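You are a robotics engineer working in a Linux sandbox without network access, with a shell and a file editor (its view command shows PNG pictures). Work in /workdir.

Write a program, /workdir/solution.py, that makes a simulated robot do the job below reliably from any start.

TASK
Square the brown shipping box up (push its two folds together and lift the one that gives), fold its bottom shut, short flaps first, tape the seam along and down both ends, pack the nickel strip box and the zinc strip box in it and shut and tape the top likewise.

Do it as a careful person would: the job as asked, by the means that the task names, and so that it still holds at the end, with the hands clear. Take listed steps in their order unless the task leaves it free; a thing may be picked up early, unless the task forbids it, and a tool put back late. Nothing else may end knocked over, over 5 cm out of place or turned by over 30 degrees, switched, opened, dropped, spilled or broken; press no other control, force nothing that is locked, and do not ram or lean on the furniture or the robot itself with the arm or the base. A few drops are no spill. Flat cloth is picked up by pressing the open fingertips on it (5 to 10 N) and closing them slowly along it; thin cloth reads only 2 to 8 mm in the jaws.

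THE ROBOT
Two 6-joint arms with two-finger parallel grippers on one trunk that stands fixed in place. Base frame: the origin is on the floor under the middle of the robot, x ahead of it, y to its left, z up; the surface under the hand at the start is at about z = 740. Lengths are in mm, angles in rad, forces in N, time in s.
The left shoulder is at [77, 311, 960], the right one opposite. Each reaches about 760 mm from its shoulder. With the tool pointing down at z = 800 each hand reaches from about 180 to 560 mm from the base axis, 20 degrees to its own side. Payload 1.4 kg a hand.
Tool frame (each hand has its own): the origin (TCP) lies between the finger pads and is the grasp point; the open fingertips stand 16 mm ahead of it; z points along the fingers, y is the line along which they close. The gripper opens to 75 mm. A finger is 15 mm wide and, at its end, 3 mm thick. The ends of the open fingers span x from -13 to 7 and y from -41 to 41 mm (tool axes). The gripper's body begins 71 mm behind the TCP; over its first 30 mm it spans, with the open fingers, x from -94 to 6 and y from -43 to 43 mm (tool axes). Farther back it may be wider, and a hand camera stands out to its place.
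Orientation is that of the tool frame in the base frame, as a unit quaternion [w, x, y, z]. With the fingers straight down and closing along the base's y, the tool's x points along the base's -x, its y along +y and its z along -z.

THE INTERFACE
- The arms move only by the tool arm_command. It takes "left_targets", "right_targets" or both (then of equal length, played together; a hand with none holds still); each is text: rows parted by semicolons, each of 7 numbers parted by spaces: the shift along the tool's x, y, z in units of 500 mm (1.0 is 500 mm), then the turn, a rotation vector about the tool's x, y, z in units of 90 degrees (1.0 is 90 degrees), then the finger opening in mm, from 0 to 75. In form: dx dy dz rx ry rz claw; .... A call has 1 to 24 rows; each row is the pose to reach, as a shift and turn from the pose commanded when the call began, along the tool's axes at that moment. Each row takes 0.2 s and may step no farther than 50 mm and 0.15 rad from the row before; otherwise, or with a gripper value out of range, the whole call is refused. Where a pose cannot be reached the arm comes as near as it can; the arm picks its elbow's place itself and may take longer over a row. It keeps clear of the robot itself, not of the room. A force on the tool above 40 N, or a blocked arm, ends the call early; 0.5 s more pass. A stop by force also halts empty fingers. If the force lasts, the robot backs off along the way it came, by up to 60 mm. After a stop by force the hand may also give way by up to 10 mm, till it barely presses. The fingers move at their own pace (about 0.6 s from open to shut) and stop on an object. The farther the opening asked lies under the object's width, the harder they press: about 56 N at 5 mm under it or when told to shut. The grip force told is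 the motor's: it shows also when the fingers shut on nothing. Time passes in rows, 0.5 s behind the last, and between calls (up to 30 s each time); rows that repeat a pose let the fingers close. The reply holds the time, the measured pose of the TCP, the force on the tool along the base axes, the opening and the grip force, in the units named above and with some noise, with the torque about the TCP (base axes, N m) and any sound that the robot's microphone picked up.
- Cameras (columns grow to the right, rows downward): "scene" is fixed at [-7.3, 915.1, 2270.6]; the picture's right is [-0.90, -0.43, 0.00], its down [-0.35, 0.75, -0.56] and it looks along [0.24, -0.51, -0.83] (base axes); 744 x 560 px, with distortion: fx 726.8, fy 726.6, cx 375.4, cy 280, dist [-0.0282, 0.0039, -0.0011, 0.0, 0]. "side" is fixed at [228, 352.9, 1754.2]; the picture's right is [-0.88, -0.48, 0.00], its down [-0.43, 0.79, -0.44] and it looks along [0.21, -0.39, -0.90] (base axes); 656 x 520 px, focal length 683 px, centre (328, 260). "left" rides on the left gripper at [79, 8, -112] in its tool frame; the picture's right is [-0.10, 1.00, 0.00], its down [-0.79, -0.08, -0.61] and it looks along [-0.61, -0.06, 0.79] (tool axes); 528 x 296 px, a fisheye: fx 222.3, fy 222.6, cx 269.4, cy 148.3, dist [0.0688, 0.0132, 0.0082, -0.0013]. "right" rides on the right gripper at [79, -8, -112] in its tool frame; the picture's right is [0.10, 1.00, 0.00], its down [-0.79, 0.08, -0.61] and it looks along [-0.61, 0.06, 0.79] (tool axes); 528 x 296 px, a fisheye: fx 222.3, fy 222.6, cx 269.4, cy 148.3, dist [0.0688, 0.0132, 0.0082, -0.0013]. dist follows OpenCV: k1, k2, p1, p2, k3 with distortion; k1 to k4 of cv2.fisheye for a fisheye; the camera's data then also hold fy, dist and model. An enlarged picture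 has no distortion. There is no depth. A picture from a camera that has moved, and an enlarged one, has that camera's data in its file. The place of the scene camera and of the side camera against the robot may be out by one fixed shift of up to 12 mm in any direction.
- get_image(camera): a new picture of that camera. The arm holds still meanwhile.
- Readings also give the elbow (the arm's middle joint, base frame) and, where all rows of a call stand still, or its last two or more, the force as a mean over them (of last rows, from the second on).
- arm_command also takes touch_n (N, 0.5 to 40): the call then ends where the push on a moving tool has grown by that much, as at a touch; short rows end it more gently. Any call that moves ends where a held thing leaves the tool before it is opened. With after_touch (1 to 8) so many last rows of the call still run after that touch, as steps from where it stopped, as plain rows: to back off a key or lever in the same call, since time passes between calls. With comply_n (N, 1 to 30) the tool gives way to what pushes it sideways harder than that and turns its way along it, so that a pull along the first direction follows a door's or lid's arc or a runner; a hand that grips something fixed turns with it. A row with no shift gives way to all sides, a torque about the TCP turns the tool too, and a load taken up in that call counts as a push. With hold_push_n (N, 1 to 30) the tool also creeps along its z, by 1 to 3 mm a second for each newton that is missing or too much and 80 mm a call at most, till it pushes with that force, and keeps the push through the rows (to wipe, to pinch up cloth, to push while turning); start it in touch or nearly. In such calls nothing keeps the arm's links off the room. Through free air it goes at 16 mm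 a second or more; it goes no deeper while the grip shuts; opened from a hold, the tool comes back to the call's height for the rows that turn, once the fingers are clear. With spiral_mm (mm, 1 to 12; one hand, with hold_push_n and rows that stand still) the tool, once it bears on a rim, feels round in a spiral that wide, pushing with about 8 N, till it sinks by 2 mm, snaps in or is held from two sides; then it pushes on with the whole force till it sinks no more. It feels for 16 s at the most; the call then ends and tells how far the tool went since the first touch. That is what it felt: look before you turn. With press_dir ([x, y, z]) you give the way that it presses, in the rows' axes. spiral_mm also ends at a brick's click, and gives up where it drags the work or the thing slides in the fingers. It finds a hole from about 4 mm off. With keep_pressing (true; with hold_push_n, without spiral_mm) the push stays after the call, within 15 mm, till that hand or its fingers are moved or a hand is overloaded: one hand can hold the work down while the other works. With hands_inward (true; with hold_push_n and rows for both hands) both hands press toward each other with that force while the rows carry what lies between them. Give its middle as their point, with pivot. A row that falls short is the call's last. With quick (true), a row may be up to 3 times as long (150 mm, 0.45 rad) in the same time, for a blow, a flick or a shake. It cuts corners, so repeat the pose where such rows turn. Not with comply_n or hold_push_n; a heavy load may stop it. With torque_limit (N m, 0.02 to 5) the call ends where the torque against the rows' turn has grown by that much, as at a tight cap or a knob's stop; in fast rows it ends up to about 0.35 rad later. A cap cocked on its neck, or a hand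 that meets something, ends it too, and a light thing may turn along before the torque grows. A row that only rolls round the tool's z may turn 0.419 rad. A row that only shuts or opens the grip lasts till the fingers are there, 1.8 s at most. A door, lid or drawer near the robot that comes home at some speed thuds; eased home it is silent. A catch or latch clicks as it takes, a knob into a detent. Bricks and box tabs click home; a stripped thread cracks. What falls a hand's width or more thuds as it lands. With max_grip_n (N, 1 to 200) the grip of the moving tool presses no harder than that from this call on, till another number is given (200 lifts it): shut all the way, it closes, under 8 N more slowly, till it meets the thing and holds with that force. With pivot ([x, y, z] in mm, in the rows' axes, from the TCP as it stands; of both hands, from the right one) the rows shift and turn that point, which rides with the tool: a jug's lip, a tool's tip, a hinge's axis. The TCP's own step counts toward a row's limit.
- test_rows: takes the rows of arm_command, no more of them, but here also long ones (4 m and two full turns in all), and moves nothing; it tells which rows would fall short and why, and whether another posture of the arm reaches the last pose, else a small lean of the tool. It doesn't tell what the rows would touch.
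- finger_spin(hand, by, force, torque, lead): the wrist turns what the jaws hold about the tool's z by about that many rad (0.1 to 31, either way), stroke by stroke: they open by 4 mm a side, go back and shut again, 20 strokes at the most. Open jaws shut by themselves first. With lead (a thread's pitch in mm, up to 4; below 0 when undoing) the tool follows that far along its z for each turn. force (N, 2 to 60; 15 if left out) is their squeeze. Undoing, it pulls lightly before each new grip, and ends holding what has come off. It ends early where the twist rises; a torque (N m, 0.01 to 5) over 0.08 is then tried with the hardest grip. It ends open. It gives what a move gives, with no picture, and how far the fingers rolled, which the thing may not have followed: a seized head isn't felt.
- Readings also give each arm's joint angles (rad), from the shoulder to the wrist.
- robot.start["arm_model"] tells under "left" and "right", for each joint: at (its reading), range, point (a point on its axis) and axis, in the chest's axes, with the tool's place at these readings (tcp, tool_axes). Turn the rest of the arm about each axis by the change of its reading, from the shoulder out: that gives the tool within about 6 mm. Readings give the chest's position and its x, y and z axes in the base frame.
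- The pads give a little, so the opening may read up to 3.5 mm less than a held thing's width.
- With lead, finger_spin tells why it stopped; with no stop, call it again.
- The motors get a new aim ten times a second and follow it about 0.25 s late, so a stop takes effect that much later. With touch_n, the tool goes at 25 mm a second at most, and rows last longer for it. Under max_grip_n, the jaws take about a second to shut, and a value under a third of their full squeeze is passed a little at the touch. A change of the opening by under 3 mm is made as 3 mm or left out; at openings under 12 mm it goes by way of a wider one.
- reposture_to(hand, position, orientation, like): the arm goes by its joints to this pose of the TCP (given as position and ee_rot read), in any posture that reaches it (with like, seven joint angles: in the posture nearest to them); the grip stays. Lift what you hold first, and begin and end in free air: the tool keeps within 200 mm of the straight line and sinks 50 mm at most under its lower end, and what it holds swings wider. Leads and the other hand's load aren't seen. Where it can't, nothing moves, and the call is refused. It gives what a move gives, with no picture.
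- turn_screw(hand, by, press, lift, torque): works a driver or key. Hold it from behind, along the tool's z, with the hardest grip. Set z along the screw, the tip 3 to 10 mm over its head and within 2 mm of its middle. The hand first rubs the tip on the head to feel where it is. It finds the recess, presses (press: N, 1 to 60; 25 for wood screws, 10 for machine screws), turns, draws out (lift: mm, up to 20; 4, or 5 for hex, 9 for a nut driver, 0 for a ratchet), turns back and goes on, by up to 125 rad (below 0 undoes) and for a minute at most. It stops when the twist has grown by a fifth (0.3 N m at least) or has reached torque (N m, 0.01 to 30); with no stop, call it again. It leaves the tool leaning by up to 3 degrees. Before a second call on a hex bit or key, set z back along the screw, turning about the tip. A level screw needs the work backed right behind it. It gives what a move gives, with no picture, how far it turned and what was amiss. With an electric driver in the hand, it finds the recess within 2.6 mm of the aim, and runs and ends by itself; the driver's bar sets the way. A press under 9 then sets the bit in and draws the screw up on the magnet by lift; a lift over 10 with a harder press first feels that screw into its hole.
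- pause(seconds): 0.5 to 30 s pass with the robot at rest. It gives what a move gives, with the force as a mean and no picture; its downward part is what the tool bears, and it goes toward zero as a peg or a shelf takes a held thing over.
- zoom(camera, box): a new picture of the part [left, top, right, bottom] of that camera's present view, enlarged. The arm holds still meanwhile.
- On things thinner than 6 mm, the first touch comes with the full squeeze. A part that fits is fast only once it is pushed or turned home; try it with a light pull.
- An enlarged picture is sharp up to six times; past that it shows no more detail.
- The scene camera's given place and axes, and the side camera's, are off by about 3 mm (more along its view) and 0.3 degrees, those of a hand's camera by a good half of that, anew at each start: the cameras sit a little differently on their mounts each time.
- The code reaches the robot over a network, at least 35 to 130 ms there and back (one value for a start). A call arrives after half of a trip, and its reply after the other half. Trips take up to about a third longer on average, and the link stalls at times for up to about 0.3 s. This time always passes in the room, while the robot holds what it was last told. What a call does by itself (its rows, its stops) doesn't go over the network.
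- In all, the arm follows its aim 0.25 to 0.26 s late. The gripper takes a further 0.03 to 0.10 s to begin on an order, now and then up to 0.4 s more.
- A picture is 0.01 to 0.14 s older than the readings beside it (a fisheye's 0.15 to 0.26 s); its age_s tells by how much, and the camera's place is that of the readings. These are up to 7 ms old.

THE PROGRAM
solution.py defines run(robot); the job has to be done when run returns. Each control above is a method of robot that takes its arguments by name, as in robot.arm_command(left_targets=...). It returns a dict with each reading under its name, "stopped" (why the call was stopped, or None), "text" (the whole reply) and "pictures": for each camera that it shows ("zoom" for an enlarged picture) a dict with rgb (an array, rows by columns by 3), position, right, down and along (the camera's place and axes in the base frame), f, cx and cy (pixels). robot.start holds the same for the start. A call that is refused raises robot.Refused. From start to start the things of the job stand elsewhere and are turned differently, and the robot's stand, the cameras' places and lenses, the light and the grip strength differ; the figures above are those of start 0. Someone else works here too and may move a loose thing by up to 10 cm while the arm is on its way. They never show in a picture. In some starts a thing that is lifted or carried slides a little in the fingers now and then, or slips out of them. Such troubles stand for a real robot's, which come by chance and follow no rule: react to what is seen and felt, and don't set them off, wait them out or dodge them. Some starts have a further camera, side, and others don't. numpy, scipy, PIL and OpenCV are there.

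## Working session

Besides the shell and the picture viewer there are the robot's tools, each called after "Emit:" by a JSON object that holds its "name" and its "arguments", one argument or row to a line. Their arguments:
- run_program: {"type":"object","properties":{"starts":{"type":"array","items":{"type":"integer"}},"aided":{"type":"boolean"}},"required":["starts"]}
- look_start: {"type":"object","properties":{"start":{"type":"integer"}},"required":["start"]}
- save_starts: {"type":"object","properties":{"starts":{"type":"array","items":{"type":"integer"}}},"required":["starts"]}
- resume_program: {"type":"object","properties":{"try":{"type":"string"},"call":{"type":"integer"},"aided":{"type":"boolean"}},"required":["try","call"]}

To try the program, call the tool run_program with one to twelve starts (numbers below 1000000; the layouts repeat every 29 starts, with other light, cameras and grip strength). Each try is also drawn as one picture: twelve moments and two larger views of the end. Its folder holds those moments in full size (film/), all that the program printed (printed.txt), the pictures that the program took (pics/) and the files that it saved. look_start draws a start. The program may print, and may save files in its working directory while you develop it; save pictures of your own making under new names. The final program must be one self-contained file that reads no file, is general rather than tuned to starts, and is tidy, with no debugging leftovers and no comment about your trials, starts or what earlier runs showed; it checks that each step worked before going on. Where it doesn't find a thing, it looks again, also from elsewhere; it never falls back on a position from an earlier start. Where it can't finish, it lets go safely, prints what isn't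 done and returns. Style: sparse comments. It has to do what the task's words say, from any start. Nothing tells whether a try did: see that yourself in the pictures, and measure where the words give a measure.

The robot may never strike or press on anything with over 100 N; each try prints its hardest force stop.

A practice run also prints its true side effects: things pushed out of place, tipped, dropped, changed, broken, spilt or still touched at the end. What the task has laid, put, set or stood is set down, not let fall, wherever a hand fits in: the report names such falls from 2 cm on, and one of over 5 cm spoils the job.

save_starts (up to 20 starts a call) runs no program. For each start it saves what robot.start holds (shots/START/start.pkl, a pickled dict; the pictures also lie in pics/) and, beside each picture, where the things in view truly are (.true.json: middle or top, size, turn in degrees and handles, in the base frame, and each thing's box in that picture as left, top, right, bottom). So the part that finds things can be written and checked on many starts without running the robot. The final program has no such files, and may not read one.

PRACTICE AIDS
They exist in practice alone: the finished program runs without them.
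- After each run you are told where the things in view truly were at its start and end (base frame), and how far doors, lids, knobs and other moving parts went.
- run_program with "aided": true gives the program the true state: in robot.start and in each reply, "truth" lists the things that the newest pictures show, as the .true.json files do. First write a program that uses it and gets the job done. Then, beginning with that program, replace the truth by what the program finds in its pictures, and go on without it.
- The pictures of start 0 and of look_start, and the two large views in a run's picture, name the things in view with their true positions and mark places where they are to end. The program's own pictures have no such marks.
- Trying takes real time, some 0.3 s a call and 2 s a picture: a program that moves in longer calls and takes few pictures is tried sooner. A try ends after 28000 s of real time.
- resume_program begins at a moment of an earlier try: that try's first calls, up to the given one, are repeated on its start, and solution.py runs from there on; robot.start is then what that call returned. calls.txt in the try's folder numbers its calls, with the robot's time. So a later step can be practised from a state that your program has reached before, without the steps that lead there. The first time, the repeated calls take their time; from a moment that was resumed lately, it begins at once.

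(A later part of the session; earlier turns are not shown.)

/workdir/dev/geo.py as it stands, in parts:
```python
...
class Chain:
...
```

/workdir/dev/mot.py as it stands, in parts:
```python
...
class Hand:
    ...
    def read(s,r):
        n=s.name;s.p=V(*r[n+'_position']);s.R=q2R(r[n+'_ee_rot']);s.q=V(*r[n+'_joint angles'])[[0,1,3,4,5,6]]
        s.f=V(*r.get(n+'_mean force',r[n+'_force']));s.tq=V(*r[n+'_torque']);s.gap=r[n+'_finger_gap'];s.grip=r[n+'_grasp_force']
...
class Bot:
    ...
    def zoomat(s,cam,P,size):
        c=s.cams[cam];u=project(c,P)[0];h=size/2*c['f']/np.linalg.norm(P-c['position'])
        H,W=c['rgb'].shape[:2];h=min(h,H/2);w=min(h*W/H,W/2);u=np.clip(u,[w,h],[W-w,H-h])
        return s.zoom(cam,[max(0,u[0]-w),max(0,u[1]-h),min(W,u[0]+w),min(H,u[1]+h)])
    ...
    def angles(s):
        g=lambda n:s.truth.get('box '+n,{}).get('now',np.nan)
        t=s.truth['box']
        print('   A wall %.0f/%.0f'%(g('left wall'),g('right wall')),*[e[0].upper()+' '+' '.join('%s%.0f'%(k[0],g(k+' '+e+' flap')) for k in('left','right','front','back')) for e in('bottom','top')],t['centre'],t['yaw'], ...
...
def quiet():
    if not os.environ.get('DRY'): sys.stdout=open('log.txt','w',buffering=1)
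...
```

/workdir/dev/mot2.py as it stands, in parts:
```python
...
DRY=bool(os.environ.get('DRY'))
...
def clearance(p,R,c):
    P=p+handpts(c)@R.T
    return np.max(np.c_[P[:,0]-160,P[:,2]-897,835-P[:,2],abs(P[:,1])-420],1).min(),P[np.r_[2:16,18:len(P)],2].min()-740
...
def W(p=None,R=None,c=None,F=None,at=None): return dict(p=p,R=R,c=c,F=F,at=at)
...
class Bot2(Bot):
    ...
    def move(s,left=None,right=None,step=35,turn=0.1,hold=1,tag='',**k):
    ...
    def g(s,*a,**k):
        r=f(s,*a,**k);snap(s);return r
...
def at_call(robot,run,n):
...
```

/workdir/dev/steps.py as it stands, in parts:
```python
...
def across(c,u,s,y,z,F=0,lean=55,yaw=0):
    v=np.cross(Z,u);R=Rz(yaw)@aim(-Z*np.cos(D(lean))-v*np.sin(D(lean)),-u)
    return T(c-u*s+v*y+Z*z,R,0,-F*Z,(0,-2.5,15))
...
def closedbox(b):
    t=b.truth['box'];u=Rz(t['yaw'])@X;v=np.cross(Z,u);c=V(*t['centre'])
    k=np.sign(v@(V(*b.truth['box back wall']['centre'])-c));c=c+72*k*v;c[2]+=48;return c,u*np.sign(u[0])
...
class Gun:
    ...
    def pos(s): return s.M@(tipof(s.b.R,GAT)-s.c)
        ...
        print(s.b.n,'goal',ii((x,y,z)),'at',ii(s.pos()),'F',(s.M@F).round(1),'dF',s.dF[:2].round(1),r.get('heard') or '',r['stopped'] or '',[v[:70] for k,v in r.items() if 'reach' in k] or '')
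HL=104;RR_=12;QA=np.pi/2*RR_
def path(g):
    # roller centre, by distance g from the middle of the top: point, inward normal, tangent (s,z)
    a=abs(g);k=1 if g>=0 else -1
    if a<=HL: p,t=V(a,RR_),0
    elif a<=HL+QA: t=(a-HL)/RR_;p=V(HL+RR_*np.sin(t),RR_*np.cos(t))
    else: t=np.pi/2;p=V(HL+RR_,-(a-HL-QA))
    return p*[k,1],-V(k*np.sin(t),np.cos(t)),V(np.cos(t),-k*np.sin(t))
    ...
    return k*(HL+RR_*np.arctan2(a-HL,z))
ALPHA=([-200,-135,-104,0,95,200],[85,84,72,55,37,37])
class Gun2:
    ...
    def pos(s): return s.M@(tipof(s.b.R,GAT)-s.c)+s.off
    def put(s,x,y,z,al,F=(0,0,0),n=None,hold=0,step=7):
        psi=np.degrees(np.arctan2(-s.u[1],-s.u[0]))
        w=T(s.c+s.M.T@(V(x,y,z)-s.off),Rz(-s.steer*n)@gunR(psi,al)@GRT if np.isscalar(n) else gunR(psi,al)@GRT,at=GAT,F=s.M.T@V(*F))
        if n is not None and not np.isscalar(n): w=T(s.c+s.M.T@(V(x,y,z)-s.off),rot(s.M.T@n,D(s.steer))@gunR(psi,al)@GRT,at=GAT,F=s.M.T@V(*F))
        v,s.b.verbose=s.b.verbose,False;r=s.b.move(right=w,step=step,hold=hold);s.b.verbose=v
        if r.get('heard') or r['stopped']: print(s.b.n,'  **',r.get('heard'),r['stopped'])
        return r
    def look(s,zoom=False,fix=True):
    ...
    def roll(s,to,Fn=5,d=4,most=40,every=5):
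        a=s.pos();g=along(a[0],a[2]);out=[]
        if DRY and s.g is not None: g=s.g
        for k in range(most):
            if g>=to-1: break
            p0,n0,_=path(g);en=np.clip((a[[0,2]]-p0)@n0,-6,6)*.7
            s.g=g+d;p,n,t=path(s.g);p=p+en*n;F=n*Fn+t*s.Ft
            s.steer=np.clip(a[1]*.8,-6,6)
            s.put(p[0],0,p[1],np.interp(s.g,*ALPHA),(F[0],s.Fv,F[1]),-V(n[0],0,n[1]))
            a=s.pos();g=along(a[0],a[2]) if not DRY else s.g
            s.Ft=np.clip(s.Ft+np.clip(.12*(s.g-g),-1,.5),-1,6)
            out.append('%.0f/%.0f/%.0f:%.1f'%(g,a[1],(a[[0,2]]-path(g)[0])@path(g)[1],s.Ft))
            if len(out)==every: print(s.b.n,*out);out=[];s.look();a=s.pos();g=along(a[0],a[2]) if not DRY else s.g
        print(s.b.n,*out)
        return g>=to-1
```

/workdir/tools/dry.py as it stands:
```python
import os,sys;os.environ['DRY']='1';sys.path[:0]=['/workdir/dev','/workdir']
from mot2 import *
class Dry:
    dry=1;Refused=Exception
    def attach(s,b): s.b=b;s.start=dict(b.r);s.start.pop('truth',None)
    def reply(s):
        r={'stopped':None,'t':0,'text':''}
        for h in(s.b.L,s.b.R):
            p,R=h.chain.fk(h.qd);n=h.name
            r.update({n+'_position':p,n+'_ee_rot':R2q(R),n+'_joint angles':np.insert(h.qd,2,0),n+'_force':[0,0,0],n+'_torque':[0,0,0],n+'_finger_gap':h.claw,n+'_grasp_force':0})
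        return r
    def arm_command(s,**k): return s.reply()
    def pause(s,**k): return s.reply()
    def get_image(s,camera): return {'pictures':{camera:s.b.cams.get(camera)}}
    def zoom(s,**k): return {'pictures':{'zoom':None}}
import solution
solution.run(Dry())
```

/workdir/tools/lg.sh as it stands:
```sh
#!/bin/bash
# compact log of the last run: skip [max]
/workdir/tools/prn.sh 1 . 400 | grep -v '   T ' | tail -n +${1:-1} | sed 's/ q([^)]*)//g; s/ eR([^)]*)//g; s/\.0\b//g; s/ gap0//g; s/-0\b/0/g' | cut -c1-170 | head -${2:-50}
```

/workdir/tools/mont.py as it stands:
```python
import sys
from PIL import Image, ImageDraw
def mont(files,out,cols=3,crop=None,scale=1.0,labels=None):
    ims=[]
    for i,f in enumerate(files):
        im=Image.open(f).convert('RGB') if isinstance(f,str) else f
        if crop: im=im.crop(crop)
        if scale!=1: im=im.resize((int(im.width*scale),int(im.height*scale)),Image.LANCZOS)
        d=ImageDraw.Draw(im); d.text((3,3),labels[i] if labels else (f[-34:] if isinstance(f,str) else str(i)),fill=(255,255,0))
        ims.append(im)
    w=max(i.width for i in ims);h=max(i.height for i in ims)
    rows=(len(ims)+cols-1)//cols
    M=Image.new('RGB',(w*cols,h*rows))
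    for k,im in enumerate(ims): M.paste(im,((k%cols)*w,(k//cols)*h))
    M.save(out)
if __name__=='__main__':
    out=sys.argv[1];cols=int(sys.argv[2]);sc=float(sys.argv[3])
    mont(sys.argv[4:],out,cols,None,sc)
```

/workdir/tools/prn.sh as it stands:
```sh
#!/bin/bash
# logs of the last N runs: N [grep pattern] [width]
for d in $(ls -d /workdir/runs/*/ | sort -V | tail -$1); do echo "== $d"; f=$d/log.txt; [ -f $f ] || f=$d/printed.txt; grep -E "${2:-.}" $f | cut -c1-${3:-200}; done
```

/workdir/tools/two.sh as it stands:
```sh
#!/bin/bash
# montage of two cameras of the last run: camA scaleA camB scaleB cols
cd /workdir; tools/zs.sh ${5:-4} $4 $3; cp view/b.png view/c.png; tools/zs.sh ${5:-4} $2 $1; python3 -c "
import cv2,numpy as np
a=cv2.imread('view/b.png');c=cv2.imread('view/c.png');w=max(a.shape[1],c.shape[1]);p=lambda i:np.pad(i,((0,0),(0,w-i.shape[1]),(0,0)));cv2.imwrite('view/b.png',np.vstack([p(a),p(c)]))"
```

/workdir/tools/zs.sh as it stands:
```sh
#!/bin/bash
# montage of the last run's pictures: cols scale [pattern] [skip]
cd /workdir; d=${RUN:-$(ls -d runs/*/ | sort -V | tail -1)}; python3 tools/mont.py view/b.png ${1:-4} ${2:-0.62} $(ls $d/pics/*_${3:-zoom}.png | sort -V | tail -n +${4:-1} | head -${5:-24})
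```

Emit:
{"name": "resume_program", "arguments": {
  "try": "056_start26",
  "call": 191,
  "aided": true
}}

```text
start 26: the program ran to its end; ended at 407 s after 76 calls; force stops 0; side effects: ct carton back bottom is still touched; ct gun is still touched; ct carton front bottom is still touched; picture: runs/057_start26/film.png
truly, at the start (base frame, mm): brown shipping box middle [350.0, -105.0, 742.0], turned -90.0 degrees; nickel strip box middle [361.0, 136.0, 758.0], turned 115.0 degrees; brown shipping box inside top [310.0, -105.0, 813.0], turned -90.0 degrees; zinc strip box middle [473.0, 180.0, 758.0], turned 133.0 degrees; brown shipping box left bottom flap middle [273.0, -75.0, 748.0], turned to 0.0 degrees (shut 90.0, open 0.0); brown shipping box front bottom flap middle [269.0, -105.0, 742.0], turned to 0.0 degrees (shut 90.0, open 0.0); brown shipping box left wall middle [350.0, -75.0, 748.0], turned to 2.0 degrees (shut 90.0, open 0.0); brown shipping box back bottom flap middle [269.0, -245.0, 751.0], turned to 0.0 degrees (shut 90.0, open 0.0); brown shipping box back wall middle [350.0, -245.0, 751.0], turned to 178.0 degrees (shut 90.0, open 0.0); brown shipping box left top flap middle [427.0, -75.0, 748.0], turned to 0.0 degrees (shut 90.0, open 0.0); brown shipping box front top flap middle [431.0, -105.0, 742.0], turned to 0.0 degrees (shut 90.0, open 0.0); brown shipping box right bottom flap middle [273.0, -275.0, 744.0], turned to -0.0 degrees (shut 90.0, open 0.0); brown shipping box right wall middle [350.0, -275.0, 744.0], turned to 2.0 degrees (shut 90.0, open 0.0); brown shipping box back top flap middle [431.0, -245.0, 751.0], turned to 0.0 degrees (shut 90.0, open 0.0); brown shipping box right top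 flap middle [428.0, -275.0, 744.0], turned to -0.0 degrees (shut 90.0, open 0.0); red tape gun middle [389.0, -488.0, 769.0], turned 5.0 degrees
truly, at the end (base frame, mm): brown shipping box middle [401.0, -67.0, 856.0], turned 176.0 degrees; nickel strip box middle [246.0, 212.0, 758.0], turned 180.0 degrees; brown shipping box inside top [397.0, -138.0, 896.0], turned 176.0 degrees; zinc strip box middle [519.0, 223.0, 758.0], turned 179.0 degrees; brown shipping box right bottom flap middle [332.0, -134.0, 898.0], turned to 90.1 degrees (shut 90.0, open 0.0); brown shipping box right wall middle [297.0, -132.0, 856.0], turned to 91.2 degrees (shut 90.0, open 0.0); brown shipping box front bottom flap middle [399.0, -102.0, 905.0], turned to 85.8 degrees (shut 90.0, open 0.0); brown shipping box back bottom flap middle [398.0, -175.0, 902.0], turned to 90.4 degrees (shut 90.0, open 0.0); red tape gun middle [511.0, -148.0, 1064.0], turned -7.0 degrees; brown shipping box back wall middle [396.0, -210.0, 856.0], turned to 88.8 degrees (shut 90.0, open 0.0); brown shipping box left bottom flap middle [464.0, -143.0, 898.0], turned to 90.0 degrees (shut 90.0, open 0.0); brown shipping box right top flap middle [297.0, -132.0, 779.0], turned to -0.0 degrees (shut 90.0, open 0.0); brown shipping box front top flap middle [401.0, -67.0, 775.0], turned to 0.8 degrees (shut 90.0, open 0.0); brown shipping box back top flap middle [396.0, -209.0, 775.0], turned to 1.6 degrees (shut 90.0, open 0.0); brown shipping box left wall middle [500.0, -145.0, 856.0], turned to 91.2 degrees (shut 90.0, open 0.0); brown shipping box left top flap middle [500.0, -145.0, 779.0], turned to -0.0 degrees (shut 90.0, open 0.0)
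truly, parts that move: brown shipping box left bottom flap turns from 90 (shut) to 0 (open) degrees: 0 at the start, 0 to 90 on the way, 90 at the end; brown shipping box front bottom flap turns from 90 (shut) to 0 (open) degrees: 0 at the start, 0 to 85.9 on the way, 85.8 at the end; brown shipping box left wall turns from 90 (shut) to 0 (open) degrees: 2 at the start, 2 to 91.2 on the way, 91.2 at the end; brown shipping box back bottom flap turns from 90 (shut) to 0 (open) degrees: 0 at the start, 0 to 90.4 on the way, 90.4 at the end; brown shipping box back wall turns from 90 (shut) to 0 (open) degrees: 178 at the start, 88.8 to 178 on the way, 88.8 at the end; brown shipping box left top flap turns from 90 (shut) to 0 (open) degrees: 0 at the start, 0 to 0 on the way, -0 at the end; brown shipping box front top flap turns from 90 (shut) to 0 (open) degrees: 0 at the start, 0 to 1.3 on the way, 0.8 at the end; brown shipping box right bottom flap turns from 90 (shut) to 0 (open) degrees: -0 at the start, -0 to 90.1 on the way, 90.1 at the end
```

```bash
cd /workdir; tools/lg.sh 1 80 | grep -v '  !'; tools/zs.sh 3 0.8 zoom 2
```

```text
== /workdir/runs/057_start26/
      true (-127,-5,-50) off (9,-7,3) axis (0,-1) al 89 box (399,-139,904) 86/90
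      true (-128,-2,-60) off (6,-9,1) axis (1,-1) al 89 box (399,-139,904) 86/90
      true (-117,1,-62) off (2,-10,2) axis (1,-1) al 89 box (399,-139,904) 86/90
202 -186/2/-1:0.5 -187/3/-1:1 -186/3/-1:1.4 -184/5/0:1.7 -178/6/0:1.4
      true (-117,6,-55) off (1,-11,1) axis (1,-6) al 87 box (399,-139,904) 86/90
206   ** rip None
208 -176/6/0:1.6 -172/6/0:1.6 -162/8/0:0.9 -157/6/0:0.8 -154/6/1:0.9
      true (-117,7,-31) off (-1,-9,1) axis (2,-7) al 87 box (399,-139,904) 86/90
212   ** rip None
214 -153/6/-1:1.3 -147/6/-1:1 -142/6/-1:0.9 -137/6/0:0.9 -137/6/-1:1.2
      true (-116,6,-15) off (1,-10,1) axis (-1,-7) al 87 box (399,-139,905) 86/90
219 -139/6/1:1.7 -130/6/0:1.2 -127/6/0:1.3 -121/7/1:1.1
224 -108/10/3:0.1 -119/-1/0:0.6 -120/-5/2:1.1 -115/4/3:0.9 -116/-2/5:1.4
      true (-111,1,6) off (1,-7,2) axis (-2,-2) al 77 box (398,-139,904) 86/90
230 -114/3/2:1.8 -114/-1/3:2.3 -114/1/1:2.7 -113/-1/2:3 -113/0/2:3.5
      true (-112,-3,5) off (1,-11,0) axis (-1,0) al 75 box (398,-139,904) 86/90
236 -113/0/3:3.8 -112/-2/3:4.2 -114/0/2:4.7 -110/-3/2:4.8 -110/-1/2:5.3
      true (-108,-2,7) off (2,-11,-1) axis (2,0) al 75 box (398,-139,904) 86/90
242 -109/-3/3:5.7 -109/-2/3:6 -109/-2/3:6 -109/-2/3:6 -109/-2/3:6
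      true (-109,-2,8) off (0,-11,0) axis (3,0) al 74 box (398,-139,904) 86/90
248 -109/-3/3:6 -109/-2/2:6 -108/-3/2:6 -108/-3/2:6 -108/-3/2:6
      true (-108,-3,9) off (1,-10,-1) axis (3,0) al 73 box (397,-139,904) 86/90
254 -109/-4/2:6 -108/-3/2:6 -109/-3/2:6 -109/-3/2:6 -109/-3/2:6
      true (-108,-2,9) off (0,-10,0) axis (4,0) al 74 box (397,-139,904) 86/90
260 -108/-2/2:6 -109/-1/2:6 -109/-2/3:6 -108/-2/2:6 -108/-2/2:6
      true (-108,-2,9) off (1,-10,-1) axis (1,0) al 73 box (396,-139,904) 86/90
266 -108/-2/3:6 -108/-3/2:6 -108/-3/2:6 -108/-2/2:6 -108/-2/2:6
      true (-110,-3,10) off (-2,-11,0) axis (3,0) al 72 box (396,-139,904) 86/90
267Traceback (most recent call last):
  File "/workdir/tools/mont.py", line 18, in <module>
    mont(sys.argv[4:],out,cols,None,sc)
    ~~~~^^^^^^^^^^^^^^^^^^^^^^^^^^^^^^^
  File "/workdir/tools/mont.py", line 11, in mont
    w=max(i.width for i in ims);h=max(i.height for i in ims)
ValueError: max() iterable argument is empty
```

View /workdir/view/b.png

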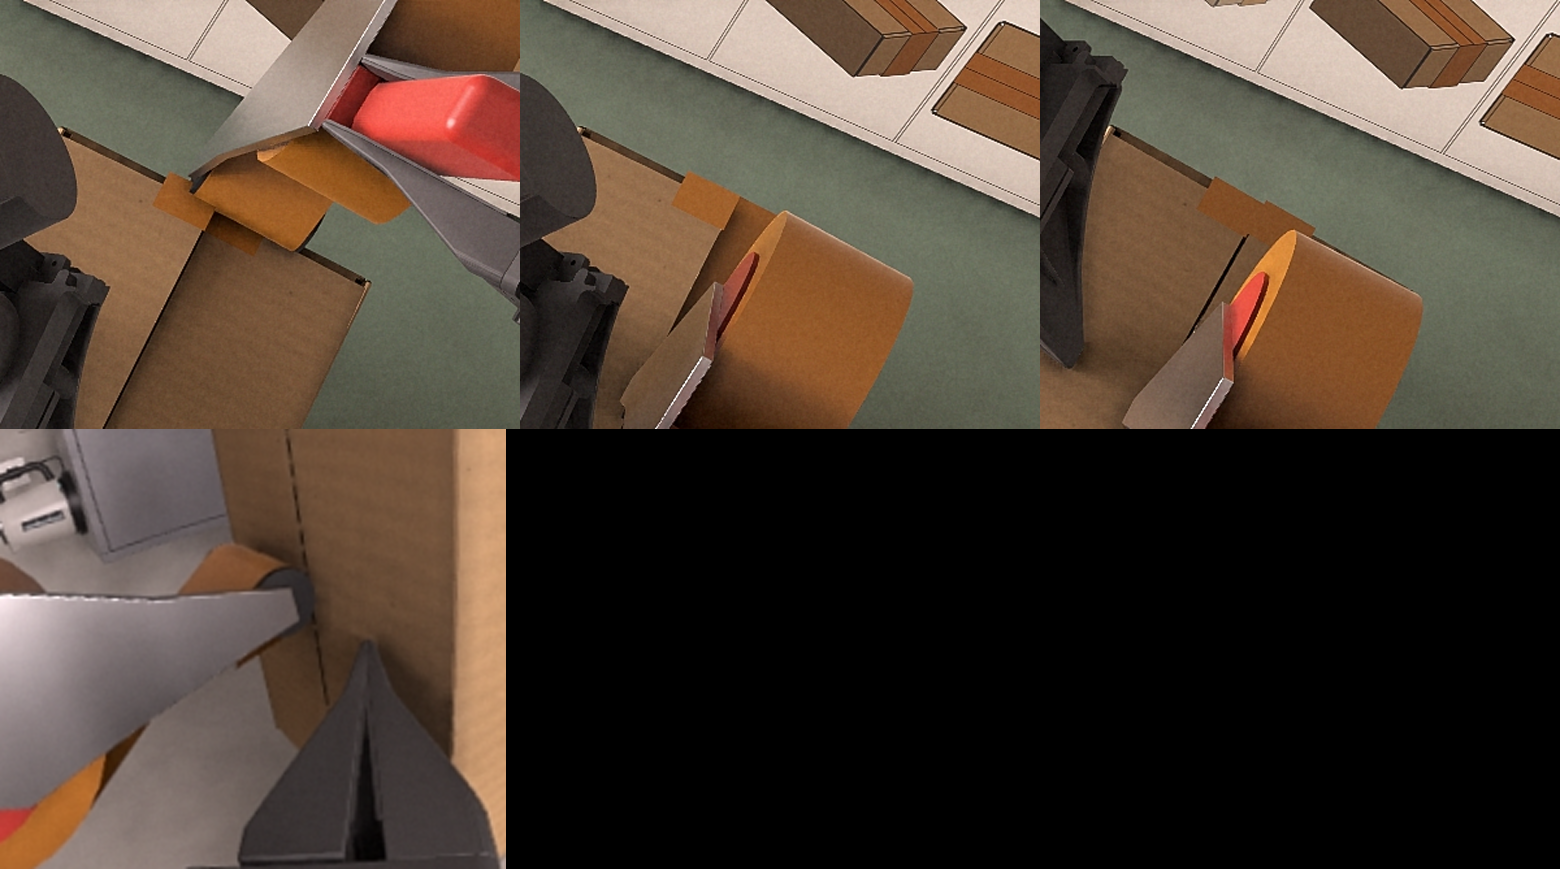

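```bash
cd /workdir; python3 - <<'E'
s=open('dev/steps.py').read()
s=s.replace("HL=104;RR_=12;QA=np.pi/2*RR_","HL=99;RR_=17;QA=np.pi/2*RR_")
s=s.replace("p=p+en*n;F=n*Fn+t*s.Ft","p=p+en*n;F=n*((2.5 if HL-2<abs(s.g)<HL+QA+4 else Fn)-.6*max(0,s.Ft-3))+t*s.Ft")
s=s.replace("ALPHA=([-200,-135,-104,0,95,200],[85,84,72,55,37,37])","ALPHA=([-200,-135,-90,0,95,200],[85,84,74,55,37,37])")
s=s.replace("np.clip((a[[0,2]]-p0)@n0,-6,6)*.7","np.clip((a[[0,2]]-p0)@n0,-8,8)*.8")
open('dev/steps.py','w').write(s)
E
cat > solution.py <<'E'
import sys;sys.path.insert(0,'/workdir/dev')
from steps import *
def run(robot):
    quiet();b=at_call(robot,57,219);L,R=b.L,b.R
    c,u=closedbox(b);g=Gun2(b,c,u);g.off=V(1,-9,1);g.Ft=1.1;g.g=-120
    if DRY: g.g=-125
    if not g.roll(-92,most=25): return
    g.look(1)
    if not g.roll(-35,most=25): return
    g.look(1)
    a=g.pos();g.put(a[0],a[1],a[2],np.interp(g.g,*ALPHA),(0,0,-6),Z,hold=1);c,u=g.c,g.u
    b.move(left=W(L.p,L.R,F=-5*Z),hold=1);b.move(left=W(L.p+15*Z,F=0*Z),step=5,hold=1);g.look(1)
    b.move(left=[across(c,u,70,20,35),across(c,u,0,56,25),across(c,u,0,56,2),across(c,u,0,56,0,12)],step=12,hold=2);g.look(1)
    if not g.roll(85,most=45): return
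    g.look(1)
    if not g.roll(180,most=45): return
    g.look(1)
E
python3 tools/dry.py | grep -E 'rror'
```

```text
(no output)
```

Emit:
{"name": "resume_program", "arguments": {
  "try": "057_start26",
  "call": 219,
  "aided": true
}}

```text
start 26: the program ran to its end; ended at 440 s after 89 calls; force stops 0; side effects: ct carton front bottom is still touched; ct gun is still touched; picture: runs/058_start26/film.png
truly, at the start (base frame, mm): brown shipping box middle [350.0, -105.0, 742.0], turned -90.0 degrees; nickel strip box middle [361.0, 136.0, 758.0], turned 115.0 degrees; brown shipping box inside top [310.0, -105.0, 813.0], turned -90.0 degrees; zinc strip box middle [473.0, 180.0, 758.0], turned 133.0 degrees; brown shipping box left bottom flap middle [273.0, -75.0, 748.0], turned to 0.0 degrees (shut 90.0, open 0.0); brown shipping box front bottom flap middle [269.0, -105.0, 742.0], turned to 0.0 degrees (shut 90.0, open 0.0); brown shipping box left wall middle [350.0, -75.0, 748.0], turned to 2.0 degrees (shut 90.0, open 0.0); brown shipping box back bottom flap middle [269.0, -245.0, 751.0], turned to 0.0 degrees (shut 90.0, open 0.0); brown shipping box back wall middle [350.0, -245.0, 751.0], turned to 178.0 degrees (shut 90.0, open 0.0); brown shipping box left top flap middle [427.0, -75.0, 748.0], turned to 0.0 degrees (shut 90.0, open 0.0); brown shipping box front top flap middle [431.0, -105.0, 742.0], turned to 0.0 degrees (shut 90.0, open 0.0); brown shipping box right bottom flap middle [273.0, -275.0, 744.0], turned to -0.0 degrees (shut 90.0, open 0.0); brown shipping box right wall middle [350.0, -275.0, 744.0], turned to 2.0 degrees (shut 90.0, open 0.0); brown shipping box back top flap middle [431.0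, -245.0, 751.0], turned to 0.0 degrees (shut 90.0, open 0.0); brown shipping box right top flap middle [428.0, -275.0, 744.0], turned to -0.0 degrees (shut 90.0, open 0.0); red tape gun middle [389.0, -488.0, 769.0], turned 5.0 degrees
truly, at the end (base frame, mm): brown shipping box middle [407.0, -68.0, 856.0], turned 178.0 degrees; nickel strip box middle [246.0, 212.0, 758.0], turned 180.0 degrees; brown shipping box inside top [404.0, -140.0, 896.0], turned 178.0 degrees; zinc strip box middle [519.0, 223.0, 758.0], turned 179.0 degrees; brown shipping box front bottom flap middle [405.0, -104.0, 903.0], turned to 89.2 degrees (shut 90.0, open 0.0); red tape gun middle [221.0, -137.0, 981.0], turned 3.0 degrees; brown shipping box left bottom flap middle [471.0, -143.0, 898.0], turned to 89.7 degrees (shut 90.0, open 0.0); brown shipping box right bottom flap middle [339.0, -137.0, 898.0], turned to 89.7 degrees (shut 90.0, open 0.0); brown shipping box back bottom flap middle [405.0, -176.0, 902.0], turned to 89.9 degrees (shut 90.0, open 0.0); brown shipping box left wall middle [507.0, -144.0, 856.0], turned to 90.8 degrees (shut 90.0, open 0.0); brown shipping box right wall middle [303.0, -136.0, 856.0], turned to 90.8 degrees (shut 90.0, open 0.0); brown shipping box front top flap middle [407.0, -69.0, 775.0], turned to 0.8 degrees (shut 90.0, open 0.0); brown shipping box back wall middle [403.0, -212.0, 856.0], turned to 89.2 degrees (shut 90.0, open 0.0); brown shipping box left top flap middle [507.0, -144.0, 779.0], turned to -0.0 degrees (shut 90.0, open 0.0); brown shipping box right top flap middle [303.0, -136.0, 779.0], turned to -0.0 degrees (shut 90.0, open 0.0); brown shipping box back top flap middle [403.0, -211.0, 775.0], turned to 1.2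 degrees (shut 90.0, open 0.0)
truly, parts that move: brown shipping box left bottom flap turns from 90 (shut) to 0 (open) degrees: 0 at the start, 0 to 90 on the way, 89.7 at the end; brown shipping box front bottom flap turns from 90 (shut) to 0 (open) degrees: 0 at the start, 0 to 89.2 on the way, 89.2 at the end; brown shipping box left wall turns from 90 (shut) to 0 (open) degrees: 2 at the start, 2 to 90.8 on the way, 90.8 at the end; brown shipping box back bottom flap turns from 90 (shut) to 0 (open) degrees: 0 at the start, 0 to 90.4 on the way, 89.9 at the end; brown shipping box back wall turns from 90 (shut) to 0 (open) degrees: 178 at the start, 89.2 to 178 on the way, 89.2 at the end; brown shipping box left top flap turns from 90 (shut) to 0 (open) degrees: 0 at the start, 0 to 0 on the way, -0 at the end; brown shipping box front top flap turns from 90 (shut) to 0 (open) degrees: 0 at the start, 0 to 1 on the way, 0.8 at the end; brown shipping box right bottom flap turns from 90 (shut) to 0 (open) degrees: -0 at the start, -0 to 90.1 on the way, 89.7 at the end
```

```bash
cd /workdir; tools/lg.sh 1 90 | grep -v '  !'; tools/two.sh zoom 0.6 left 0.75 4
```

```text
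== /workdir/runs/058_start26/
221   ** rip None
221 -96/7/4:0.1 -81/7/7:0.9
      true (-78,10,13) off (5,-7,3) axis (-5,-3) al 80 box (398,-139,904) 89/90
229   ** rip None
229 -78/5/3:0.6 -77/4/2:0.2 -76/2/2:0.1 -73/1/2:0.2 -68/-1/2:0.1
      true (-65,-1,13) off (6,-8,-1) axis (-1,-1) al 73 box (398,-139,904) 89/90
235   ** rip None
235 -64/-1/2:0.3 -62/-1/2:0.5 -59/-1/1:0.6 -56/-1/1:0.8 -52/-1/1:0.7
      true (-50,-3,13) off (6,-10,-3) axis (1,0) al 69 box (398,-139,904) 89/90
240   ** rip None
240 -47/-1/2:0.7 -43/-1/2:0.8 -39/-1/1:0.7 -33/-1/1:0.5
      true (-31,-2,13) off (8,-9,-4) axis (1,0) al 66 box (398,-139,904) 89/90
      true (-30,-2,12) off (7,-8,-5) axis (1,0) al 66 box (399,-139,904) 89/90
      true (-31,-2,12) off (7,-9,-4) axis (1,0) al 65 box (398,-139,904) 89/90
257   ** rip None
258 -26/-1/3:0.5 -24/0/2:0.7 -20/-1/3:0.6 -15/-1/2:0.5 -8/-1/2:0.2
      true (-8,-2,13) off (7,-9,-6) axis (1,0) al 61 box (398,-139,904) 89/90
261   ** rip None
264 -3/-2/2:0.1 0/-1/1:0.2 4/-2/1:0.2 9/-2/1:0.1 13/-2/1:0.1
      true (13,-2,13) off (7,-10,-8) axis (2,0) al 56 box (398,-139,904) 89/90
266   ** rip None
270 17/-2/2:0.1 21/-2/2:0.1 25/-2/1:0.1 29/-2/1:0.1 33/-2/0:0
      true (31,-3,13) off (5,-11,-10) axis (1,1) al 51 box (398,-139,904) 89/90
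272   ** rip None
275   ** rip None
276 37/-2/2:0.1 40/-3/1:0 46/-1/0:0.2 49/-2/0:0.1 56/-1/0:0.4
      true (55,-1,13) off (5,-10,-13) axis (2,1) al 47 box (398,-139,904) 89/90
281   ** rip None
282 58/-2/1:0.3 62/-2/1:0.2 66/-3/2:0.2 72/-1/2:0.4 75/-4/3:0.3
      true (72,-4,14) off (3,-11,-11) axis (2,1) al 42 box (398,-139,904) 89/90
286   ** rip None
286 82/1/2:0.8 83/-5/2:0.5 87/0/1:0.4
      true (83,-3,14) off (1,-13,-13) axis (2,3) al 39 box (398,-139,904) 89/90
294 85/-4/2:0 89/0/2:0 91/-3/2:0.2 99/3/3:0.2 97/-7/1:0.3
      true (100,-4,13) off (6,-9,-15) axis (-1,1) al 38 box (398,-139,904) 89/90
297   ** rip None
300 143/-12/4:0.7 156/-12/8:-1 160/1/9:0.9 157/7/10:0.4 158/4/10:0.1
      true (115,6,-39) off (11,-10,-20) axis (0,6) al 40 box (400,-139,904) 89/90
304   ** rip None
305 159/-1/8:0.4 163/-4/8:0.4 176/-8/7:0.6 186/-3/7:-1
      true (114,8,-56) off (8,-2,-12) axis (0,-6) al 43 box (404,-140,904) 89/90
```

View /workdir/view/b.png

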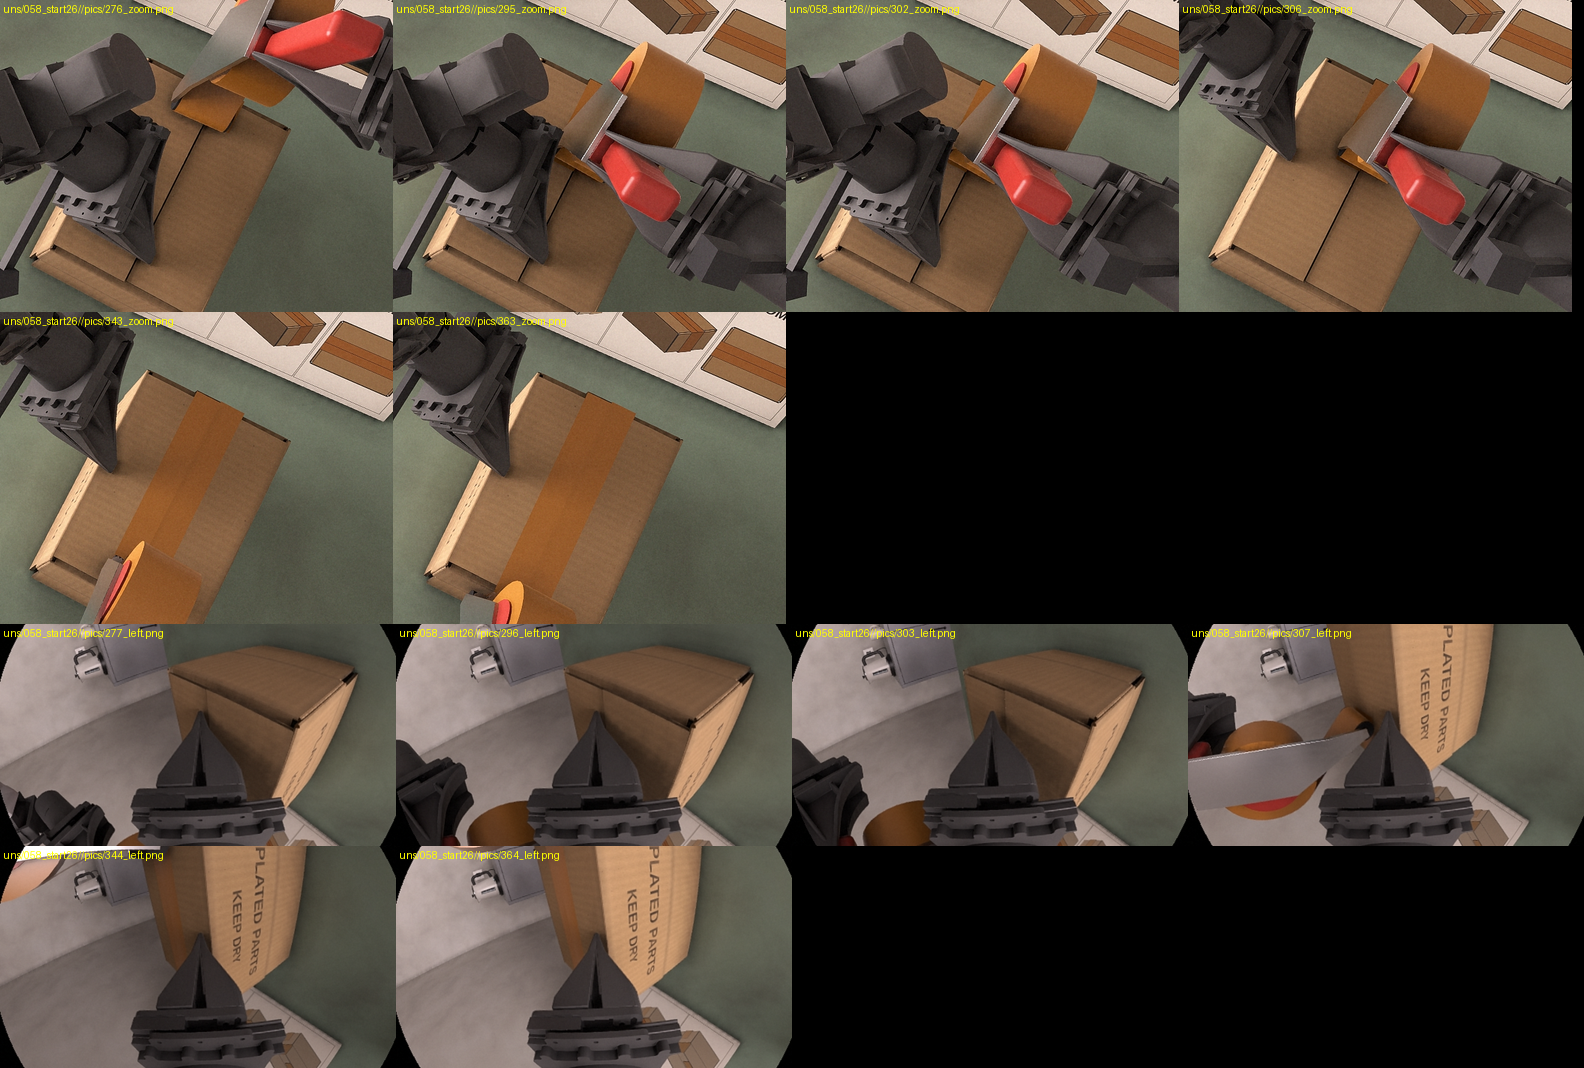

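```bash
cd /workdir; tail -3 runs/058_start26/calls.txt; cat > solution.py <<'E'
import sys;sys.path.insert(0,'/workdir/dev')
from steps import *
def run(robot):
    quiet();b=at_call(robot,58,308);L,R=b.L,b.R
    c,u=closedbox(b);g=Gun2(b,c,u);g.off=V(9,-6,-15);g.g=180
    a=g.pos();print(a)
    for al in range(40,75,4):
        r=g.put(a[0],0,a[2],al,(-3,0,-1),hold=1);print(al,ii(g.pos()),str(R));g.look(al%8==0,False)
        if r.get('heard')=='snap': break
    g.put(a[0]+25,0,a[2],al,hold=1);g.look(1,False)
    g.put(a[0]+35,0,60,70,hold=1);g.look(1,False)
    b.move(left=[W(F=0*Z),W(L.gp+40*Z)]);b.move(left=PARKL);b.pic('side');b.zoomat('side',c,350);b.pic('scene');b.zoomat('scene',c,350);b.angles()
E
python3 tools/dry.py | grep -E 'rror'
```

```text
306 439.6 s get_image
307 439.7 s zoom
308 439.8 s get_image
```

Emit:
{"name": "resume_program", "arguments": {
  "try": "058_start26",
  "call": 308,
  "aided": true
}}

```text
start 26: the program ran to its end; ended at 457 s after 21 calls; force stops 0; side effects: ct gun is still touched; picture: runs/059_start26/film.png
truly, at the start (base frame, mm): brown shipping box middle [350.0, -105.0, 742.0], turned -90.0 degrees; nickel strip box middle [361.0, 136.0, 758.0], turned 115.0 degrees; brown shipping box inside top [310.0, -105.0, 813.0], turned -90.0 degrees; zinc strip box middle [473.0, 180.0, 758.0], turned 133.0 degrees; brown shipping box left bottom flap middle [273.0, -75.0, 748.0], turned to 0.0 degrees (shut 90.0, open 0.0); brown shipping box front bottom flap middle [269.0, -105.0, 742.0], turned to 0.0 degrees (shut 90.0, open 0.0); brown shipping box left wall middle [350.0, -75.0, 748.0], turned to 2.0 degrees (shut 90.0, open 0.0); brown shipping box back bottom flap middle [269.0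, -245.0, 751.0], turned to 0.0 degrees (shut 90.0, open 0.0); brown shipping box back wall middle [350.0, -245.0, 751.0], turned to 178.0 degrees (shut 90.0, open 0.0); brown shipping box left top flap middle [427.0, -75.0, 748.0], turned to 0.0 degrees (shut 90.0, open 0.0); brown shipping box front top flap middle [431.0, -105.0, 742.0], turned to 0.0 degrees (shut 90.0, open 0.0); brown shipping box right bottom flap middle [273.0, -275.0, 744.0], turned to -0.0 degrees (shut 90.0, open 0.0); brown shipping box right wall middle [350.0, -275.0, 744.0], turned to 2.0 degrees (shut 90.0, open 0.0); brown shipping box back top flap middle [431.0, -245.0, 751.0], turned to 0.0 degrees (shut 90.0, open 0.0); brown shipping box right top flap middle [428.0, -275.0, 744.0], turned to -0.0 degrees (shut 90.0, open 0.0); red tape gun middle [389.0, -488.0, 769.0], turned 5.0 degrees
truly, at the end (base frame, mm): brown shipping box middle [407.0, -68.0, 856.0], turned 178.0 degrees; nickel strip box middle [246.0, 212.0, 758.0], turned 180.0 degrees; brown shipping box inside top [404.0, -140.0, 896.0], turned 178.0 degrees; zinc strip box middle [519.0, 223.0, 758.0], turned 179.0 degrees; red tape gun middle [267.0, -134.0, 1126.0], turned -3.0 degrees; brown shipping box right bottom flap middle [339.0, -137.0, 898.0], turned to 89.7 degrees (shut 90.0, open 0.0); brown shipping box front bottom flap middle [405.0, -104.0, 903.0], turned to 89.2 degrees (shut 90.0, open 0.0); brown shipping box back bottom flap middle [405.0, -176.0, 902.0], turned to 89.8 degrees (shut 90.0, open 0.0); brown shipping box right wall middle [303.0, -136.0, 856.0], turned to 90.8 degrees (shut 90.0, open 0.0); brown shipping box left bottom flap middle [471.0, -143.0, 898.0], turned to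 89.7 degrees (shut 90.0, open 0.0); brown shipping box back wall middle [403.0, -212.0, 856.0], turned to 89.2 degrees (shut 90.0, open 0.0); brown shipping box right top flap middle [303.0, -136.0, 779.0], turned to -0.0 degrees (shut 90.0, open 0.0); brown shipping box left wall middle [507.0, -144.0, 856.0], turned to 90.8 degrees (shut 90.0, open 0.0); brown shipping box front top flap middle [407.0, -69.0, 775.0], turned to 0.8 degrees (shut 90.0, open 0.0); brown shipping box back top flap middle [403.0, -211.0, 775.0], turned to 1.2 degrees (shut 90.0, open 0.0)
truly, parts that move: brown shipping box left bottom flap turns from 90 (shut) to 0 (open) degrees: 0 at the start, 0 to 90 on the way, 89.7 at the end; brown shipping box front bottom flap turns from 90 (shut) to 0 (open) degrees: 0 at the start, 0 to 89.2 on the way, 89.2 at the end; brown shipping box left wall turns from 90 (shut) to 0 (open) degrees: 2 at the start, 2 to 90.8 on the way, 90.8 at the end; brown shipping box back bottom flap turns from 90 (shut) to 0 (open) degrees: 0 at the start, 0 to 90.4 on the way, 89.8 at the end; brown shipping box back wall turns from 90 (shut) to 0 (open) degrees: 178 at the start, 89.2 to 178 on the way, 89.2 at the end; brown shipping box left top flap turns from 90 (shut) to 0 (open) degrees: 0 at the start, 0 to 0 on the way, -0 at the end; brown shipping box front top flap turns from 90 (shut) to 0 (open) degrees: 0 at the start, 0 to 0.9 on the way, 0.8 at the end; brown shipping box right bottom flap turns from 90 (shut) to 0 (open) degrees: -0 at the start, -0 to 90.1 on the way, 89.7 at the end
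```

```bash
cd /workdir; tools/lg.sh 1 90 | grep -v '  !'; tools/zs.sh 4 0.6
```

```text
== /workdir/runs/059_start26/
[114.29   4.41 -58.05]
40 (114,2,-62) r p(174,-117,1009) e(2,1,-3) f(-3,0,-7) gap22
      true (114,2,-60) off (9,-6,-13) axis (0,-1) al 44 box (404,-140,904) 89/90
313   ** snap None
44 (113,-3,-67) r p(186,-119,1014) e(4,0,-7) f(-5,2,-8) gap22
      true (114,-3,-64) off (10,-6,-12) axis (1,0) al 48 box (404,-140,904) 89/90
      true (133,-1,-52) off (9,-8,-15) axis (1,-1) al 46 box (404,-140,904) 89/90
      true (147,-1,71) off (13,-8,-4) axis (1,0) al 73 box (404,-140,904) 89/90
   A wall 91/91 B l90 r90 f89 b90 T l0 r0 f1 b1 [407, -68, 856] 178 90
```

View /workdir/view/b.png

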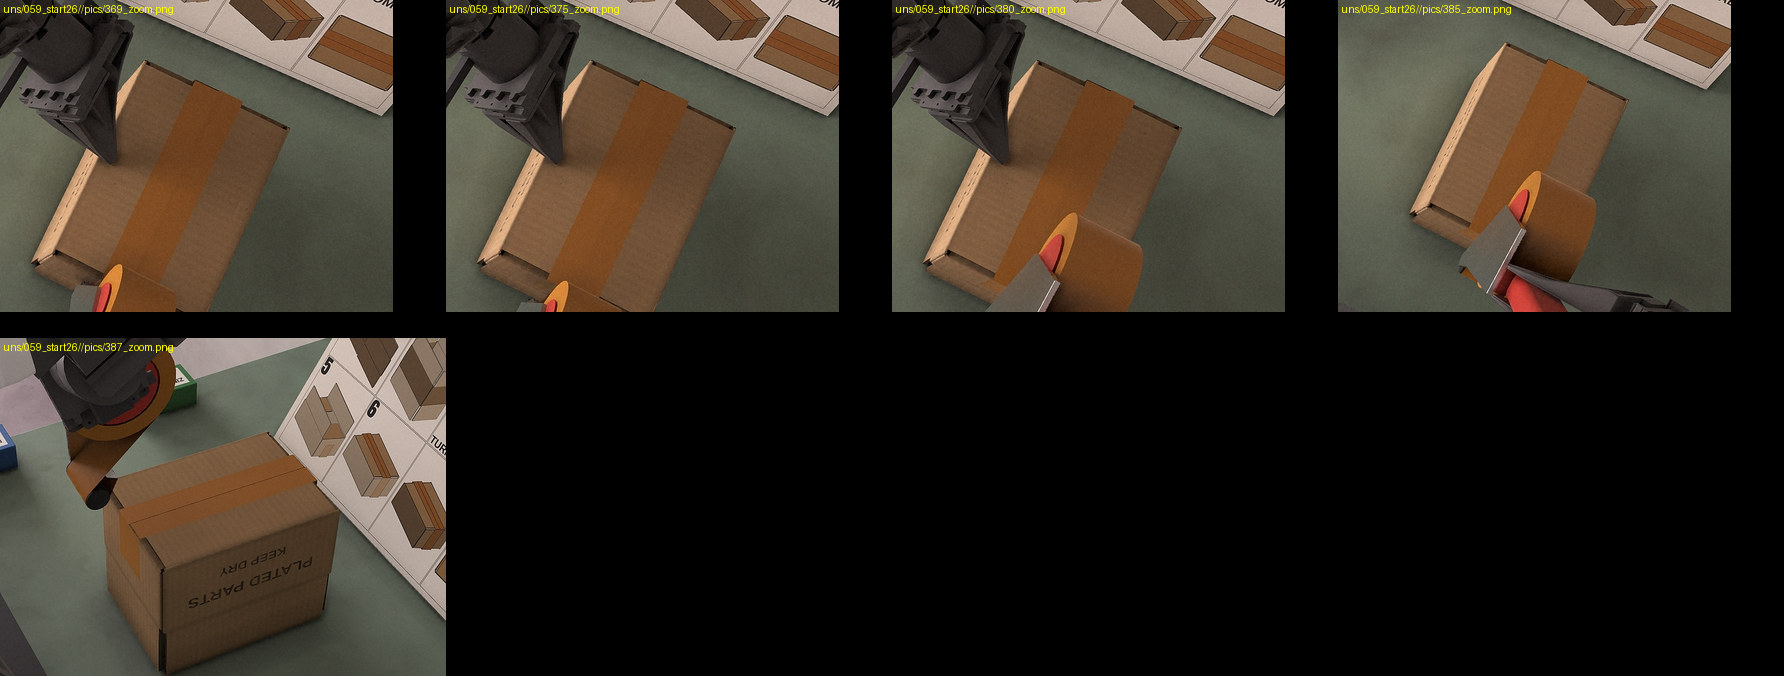

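```bash
cd /workdir; cat > tools/kin6.py <<'E'
import os,sys;os.environ['DRY']='1';sys.path.insert(0,'/workdir/dev')
from steps import *
ch=Chain(MODEL['left'])
def Rf(ps,g):
    B=Z*np.cos(D(ps))+X*np.sin(D(ps));z=-Y*np.cos(D(g))+B*np.sin(D(g));x=-(B*np.cos(D(g))+Y*np.sin(D(g)));return np.c_[x,np.cross(z,x),z]
for (x,y,z,pss) in((404,-68,868,(-20,0,20,40)),(390,-30,930,(0,30,60,90,120,150,180,210)),(390,-30,778,(160,180,200,220))):
  for ps in pss:
    o=[]
    for g in(-15,0,10,20,30,40,50):
        R=Rf(ps,g);p=V(x,y,z)-R@V(6 if g>=0 else -8,0,15);best=None
        for q0 in([-30,30,120,-40,150,0],[-30,30,110,20,140,80],[-30,30,110,20,140,-80],[-30,30,110,20,30,-80],[-30,30,110,20,30,80]):
            q,e,a=ch.ik(p,R,D(V(*q0)))
            if e<1 and a<.01: best=q;break
        if best is None: o.append('   --      ');continue
        m=np.degrees(np.minimum(best-ch.lo,ch.hi-best));o.append('%3.0f(j%d)c%3.0f'%(m.min(),m.argmin()+1,min(clearance(p,R,70))))
    print(z,'%4d'%ps,*o,ii(np.degrees(q)))
E
python3 tools/kin6.py
```

```text
868  -20  38(j5)c 50   7(j4)c 32    --          --          --          --          --       (29,56,108,-88,15,-11)
868    0  32(j5)c 53  10(j4)c 34    --          --          --          --          --       (30,53,112,-88,33,14)
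868   20  25(j5)c 50  12(j4)c 32    --          --          --          --          --       (32,50,118,-88,50,34)
868   40  19(j5)c 57  13(j4)c 42    --          --          --          --          --       (35,47,126,-88,68,52)
930    0  28(j5)c115  18(j4)c 96    --          --          --          --          --       (27,35,128,-88,34,17)
930   30  19(j5)c114  19(j4)c 98    --          --          --          --          --       (30,30,138,-88,60,45)
930   60  10(j5)c134  18(j4)c124   0(j4)c111    --          --          --          --       (35,28,146,-88,80,68)
930   90   5(j5)c130  15(j4)c130   9(j4)c111   5(j4)c 89   0(j4)c 72    --          --       (38,30,150,-88,88,90)
930  120    --          --         7(j6)c 95  10(j6)c 97  12(j6)c 93  12(j6)c 93  11(j6)c 86 (36,13,145,-45,83,107)
930  150    --          --          --          --          --          --          --       (32,11,128,-3,70,118)
930  180    --          --          --          --          --          --          --       (26,24,102,37,54,118)
930  210    --          --          --          --          --          --          --       (24,42,76,72,42,118)
778  160    --          --          --          --          --          --          --       (30,39,127,-22,64,118)
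778  180    --          --          --          --          --          --          --       (26,43,111,8,54,118)
778  200    --          --          --          --          --          --          --       (24,53,94,35,45,118)
778  220    --          --          --          --          --          --          --       (23,64,75,60,38,118)
```

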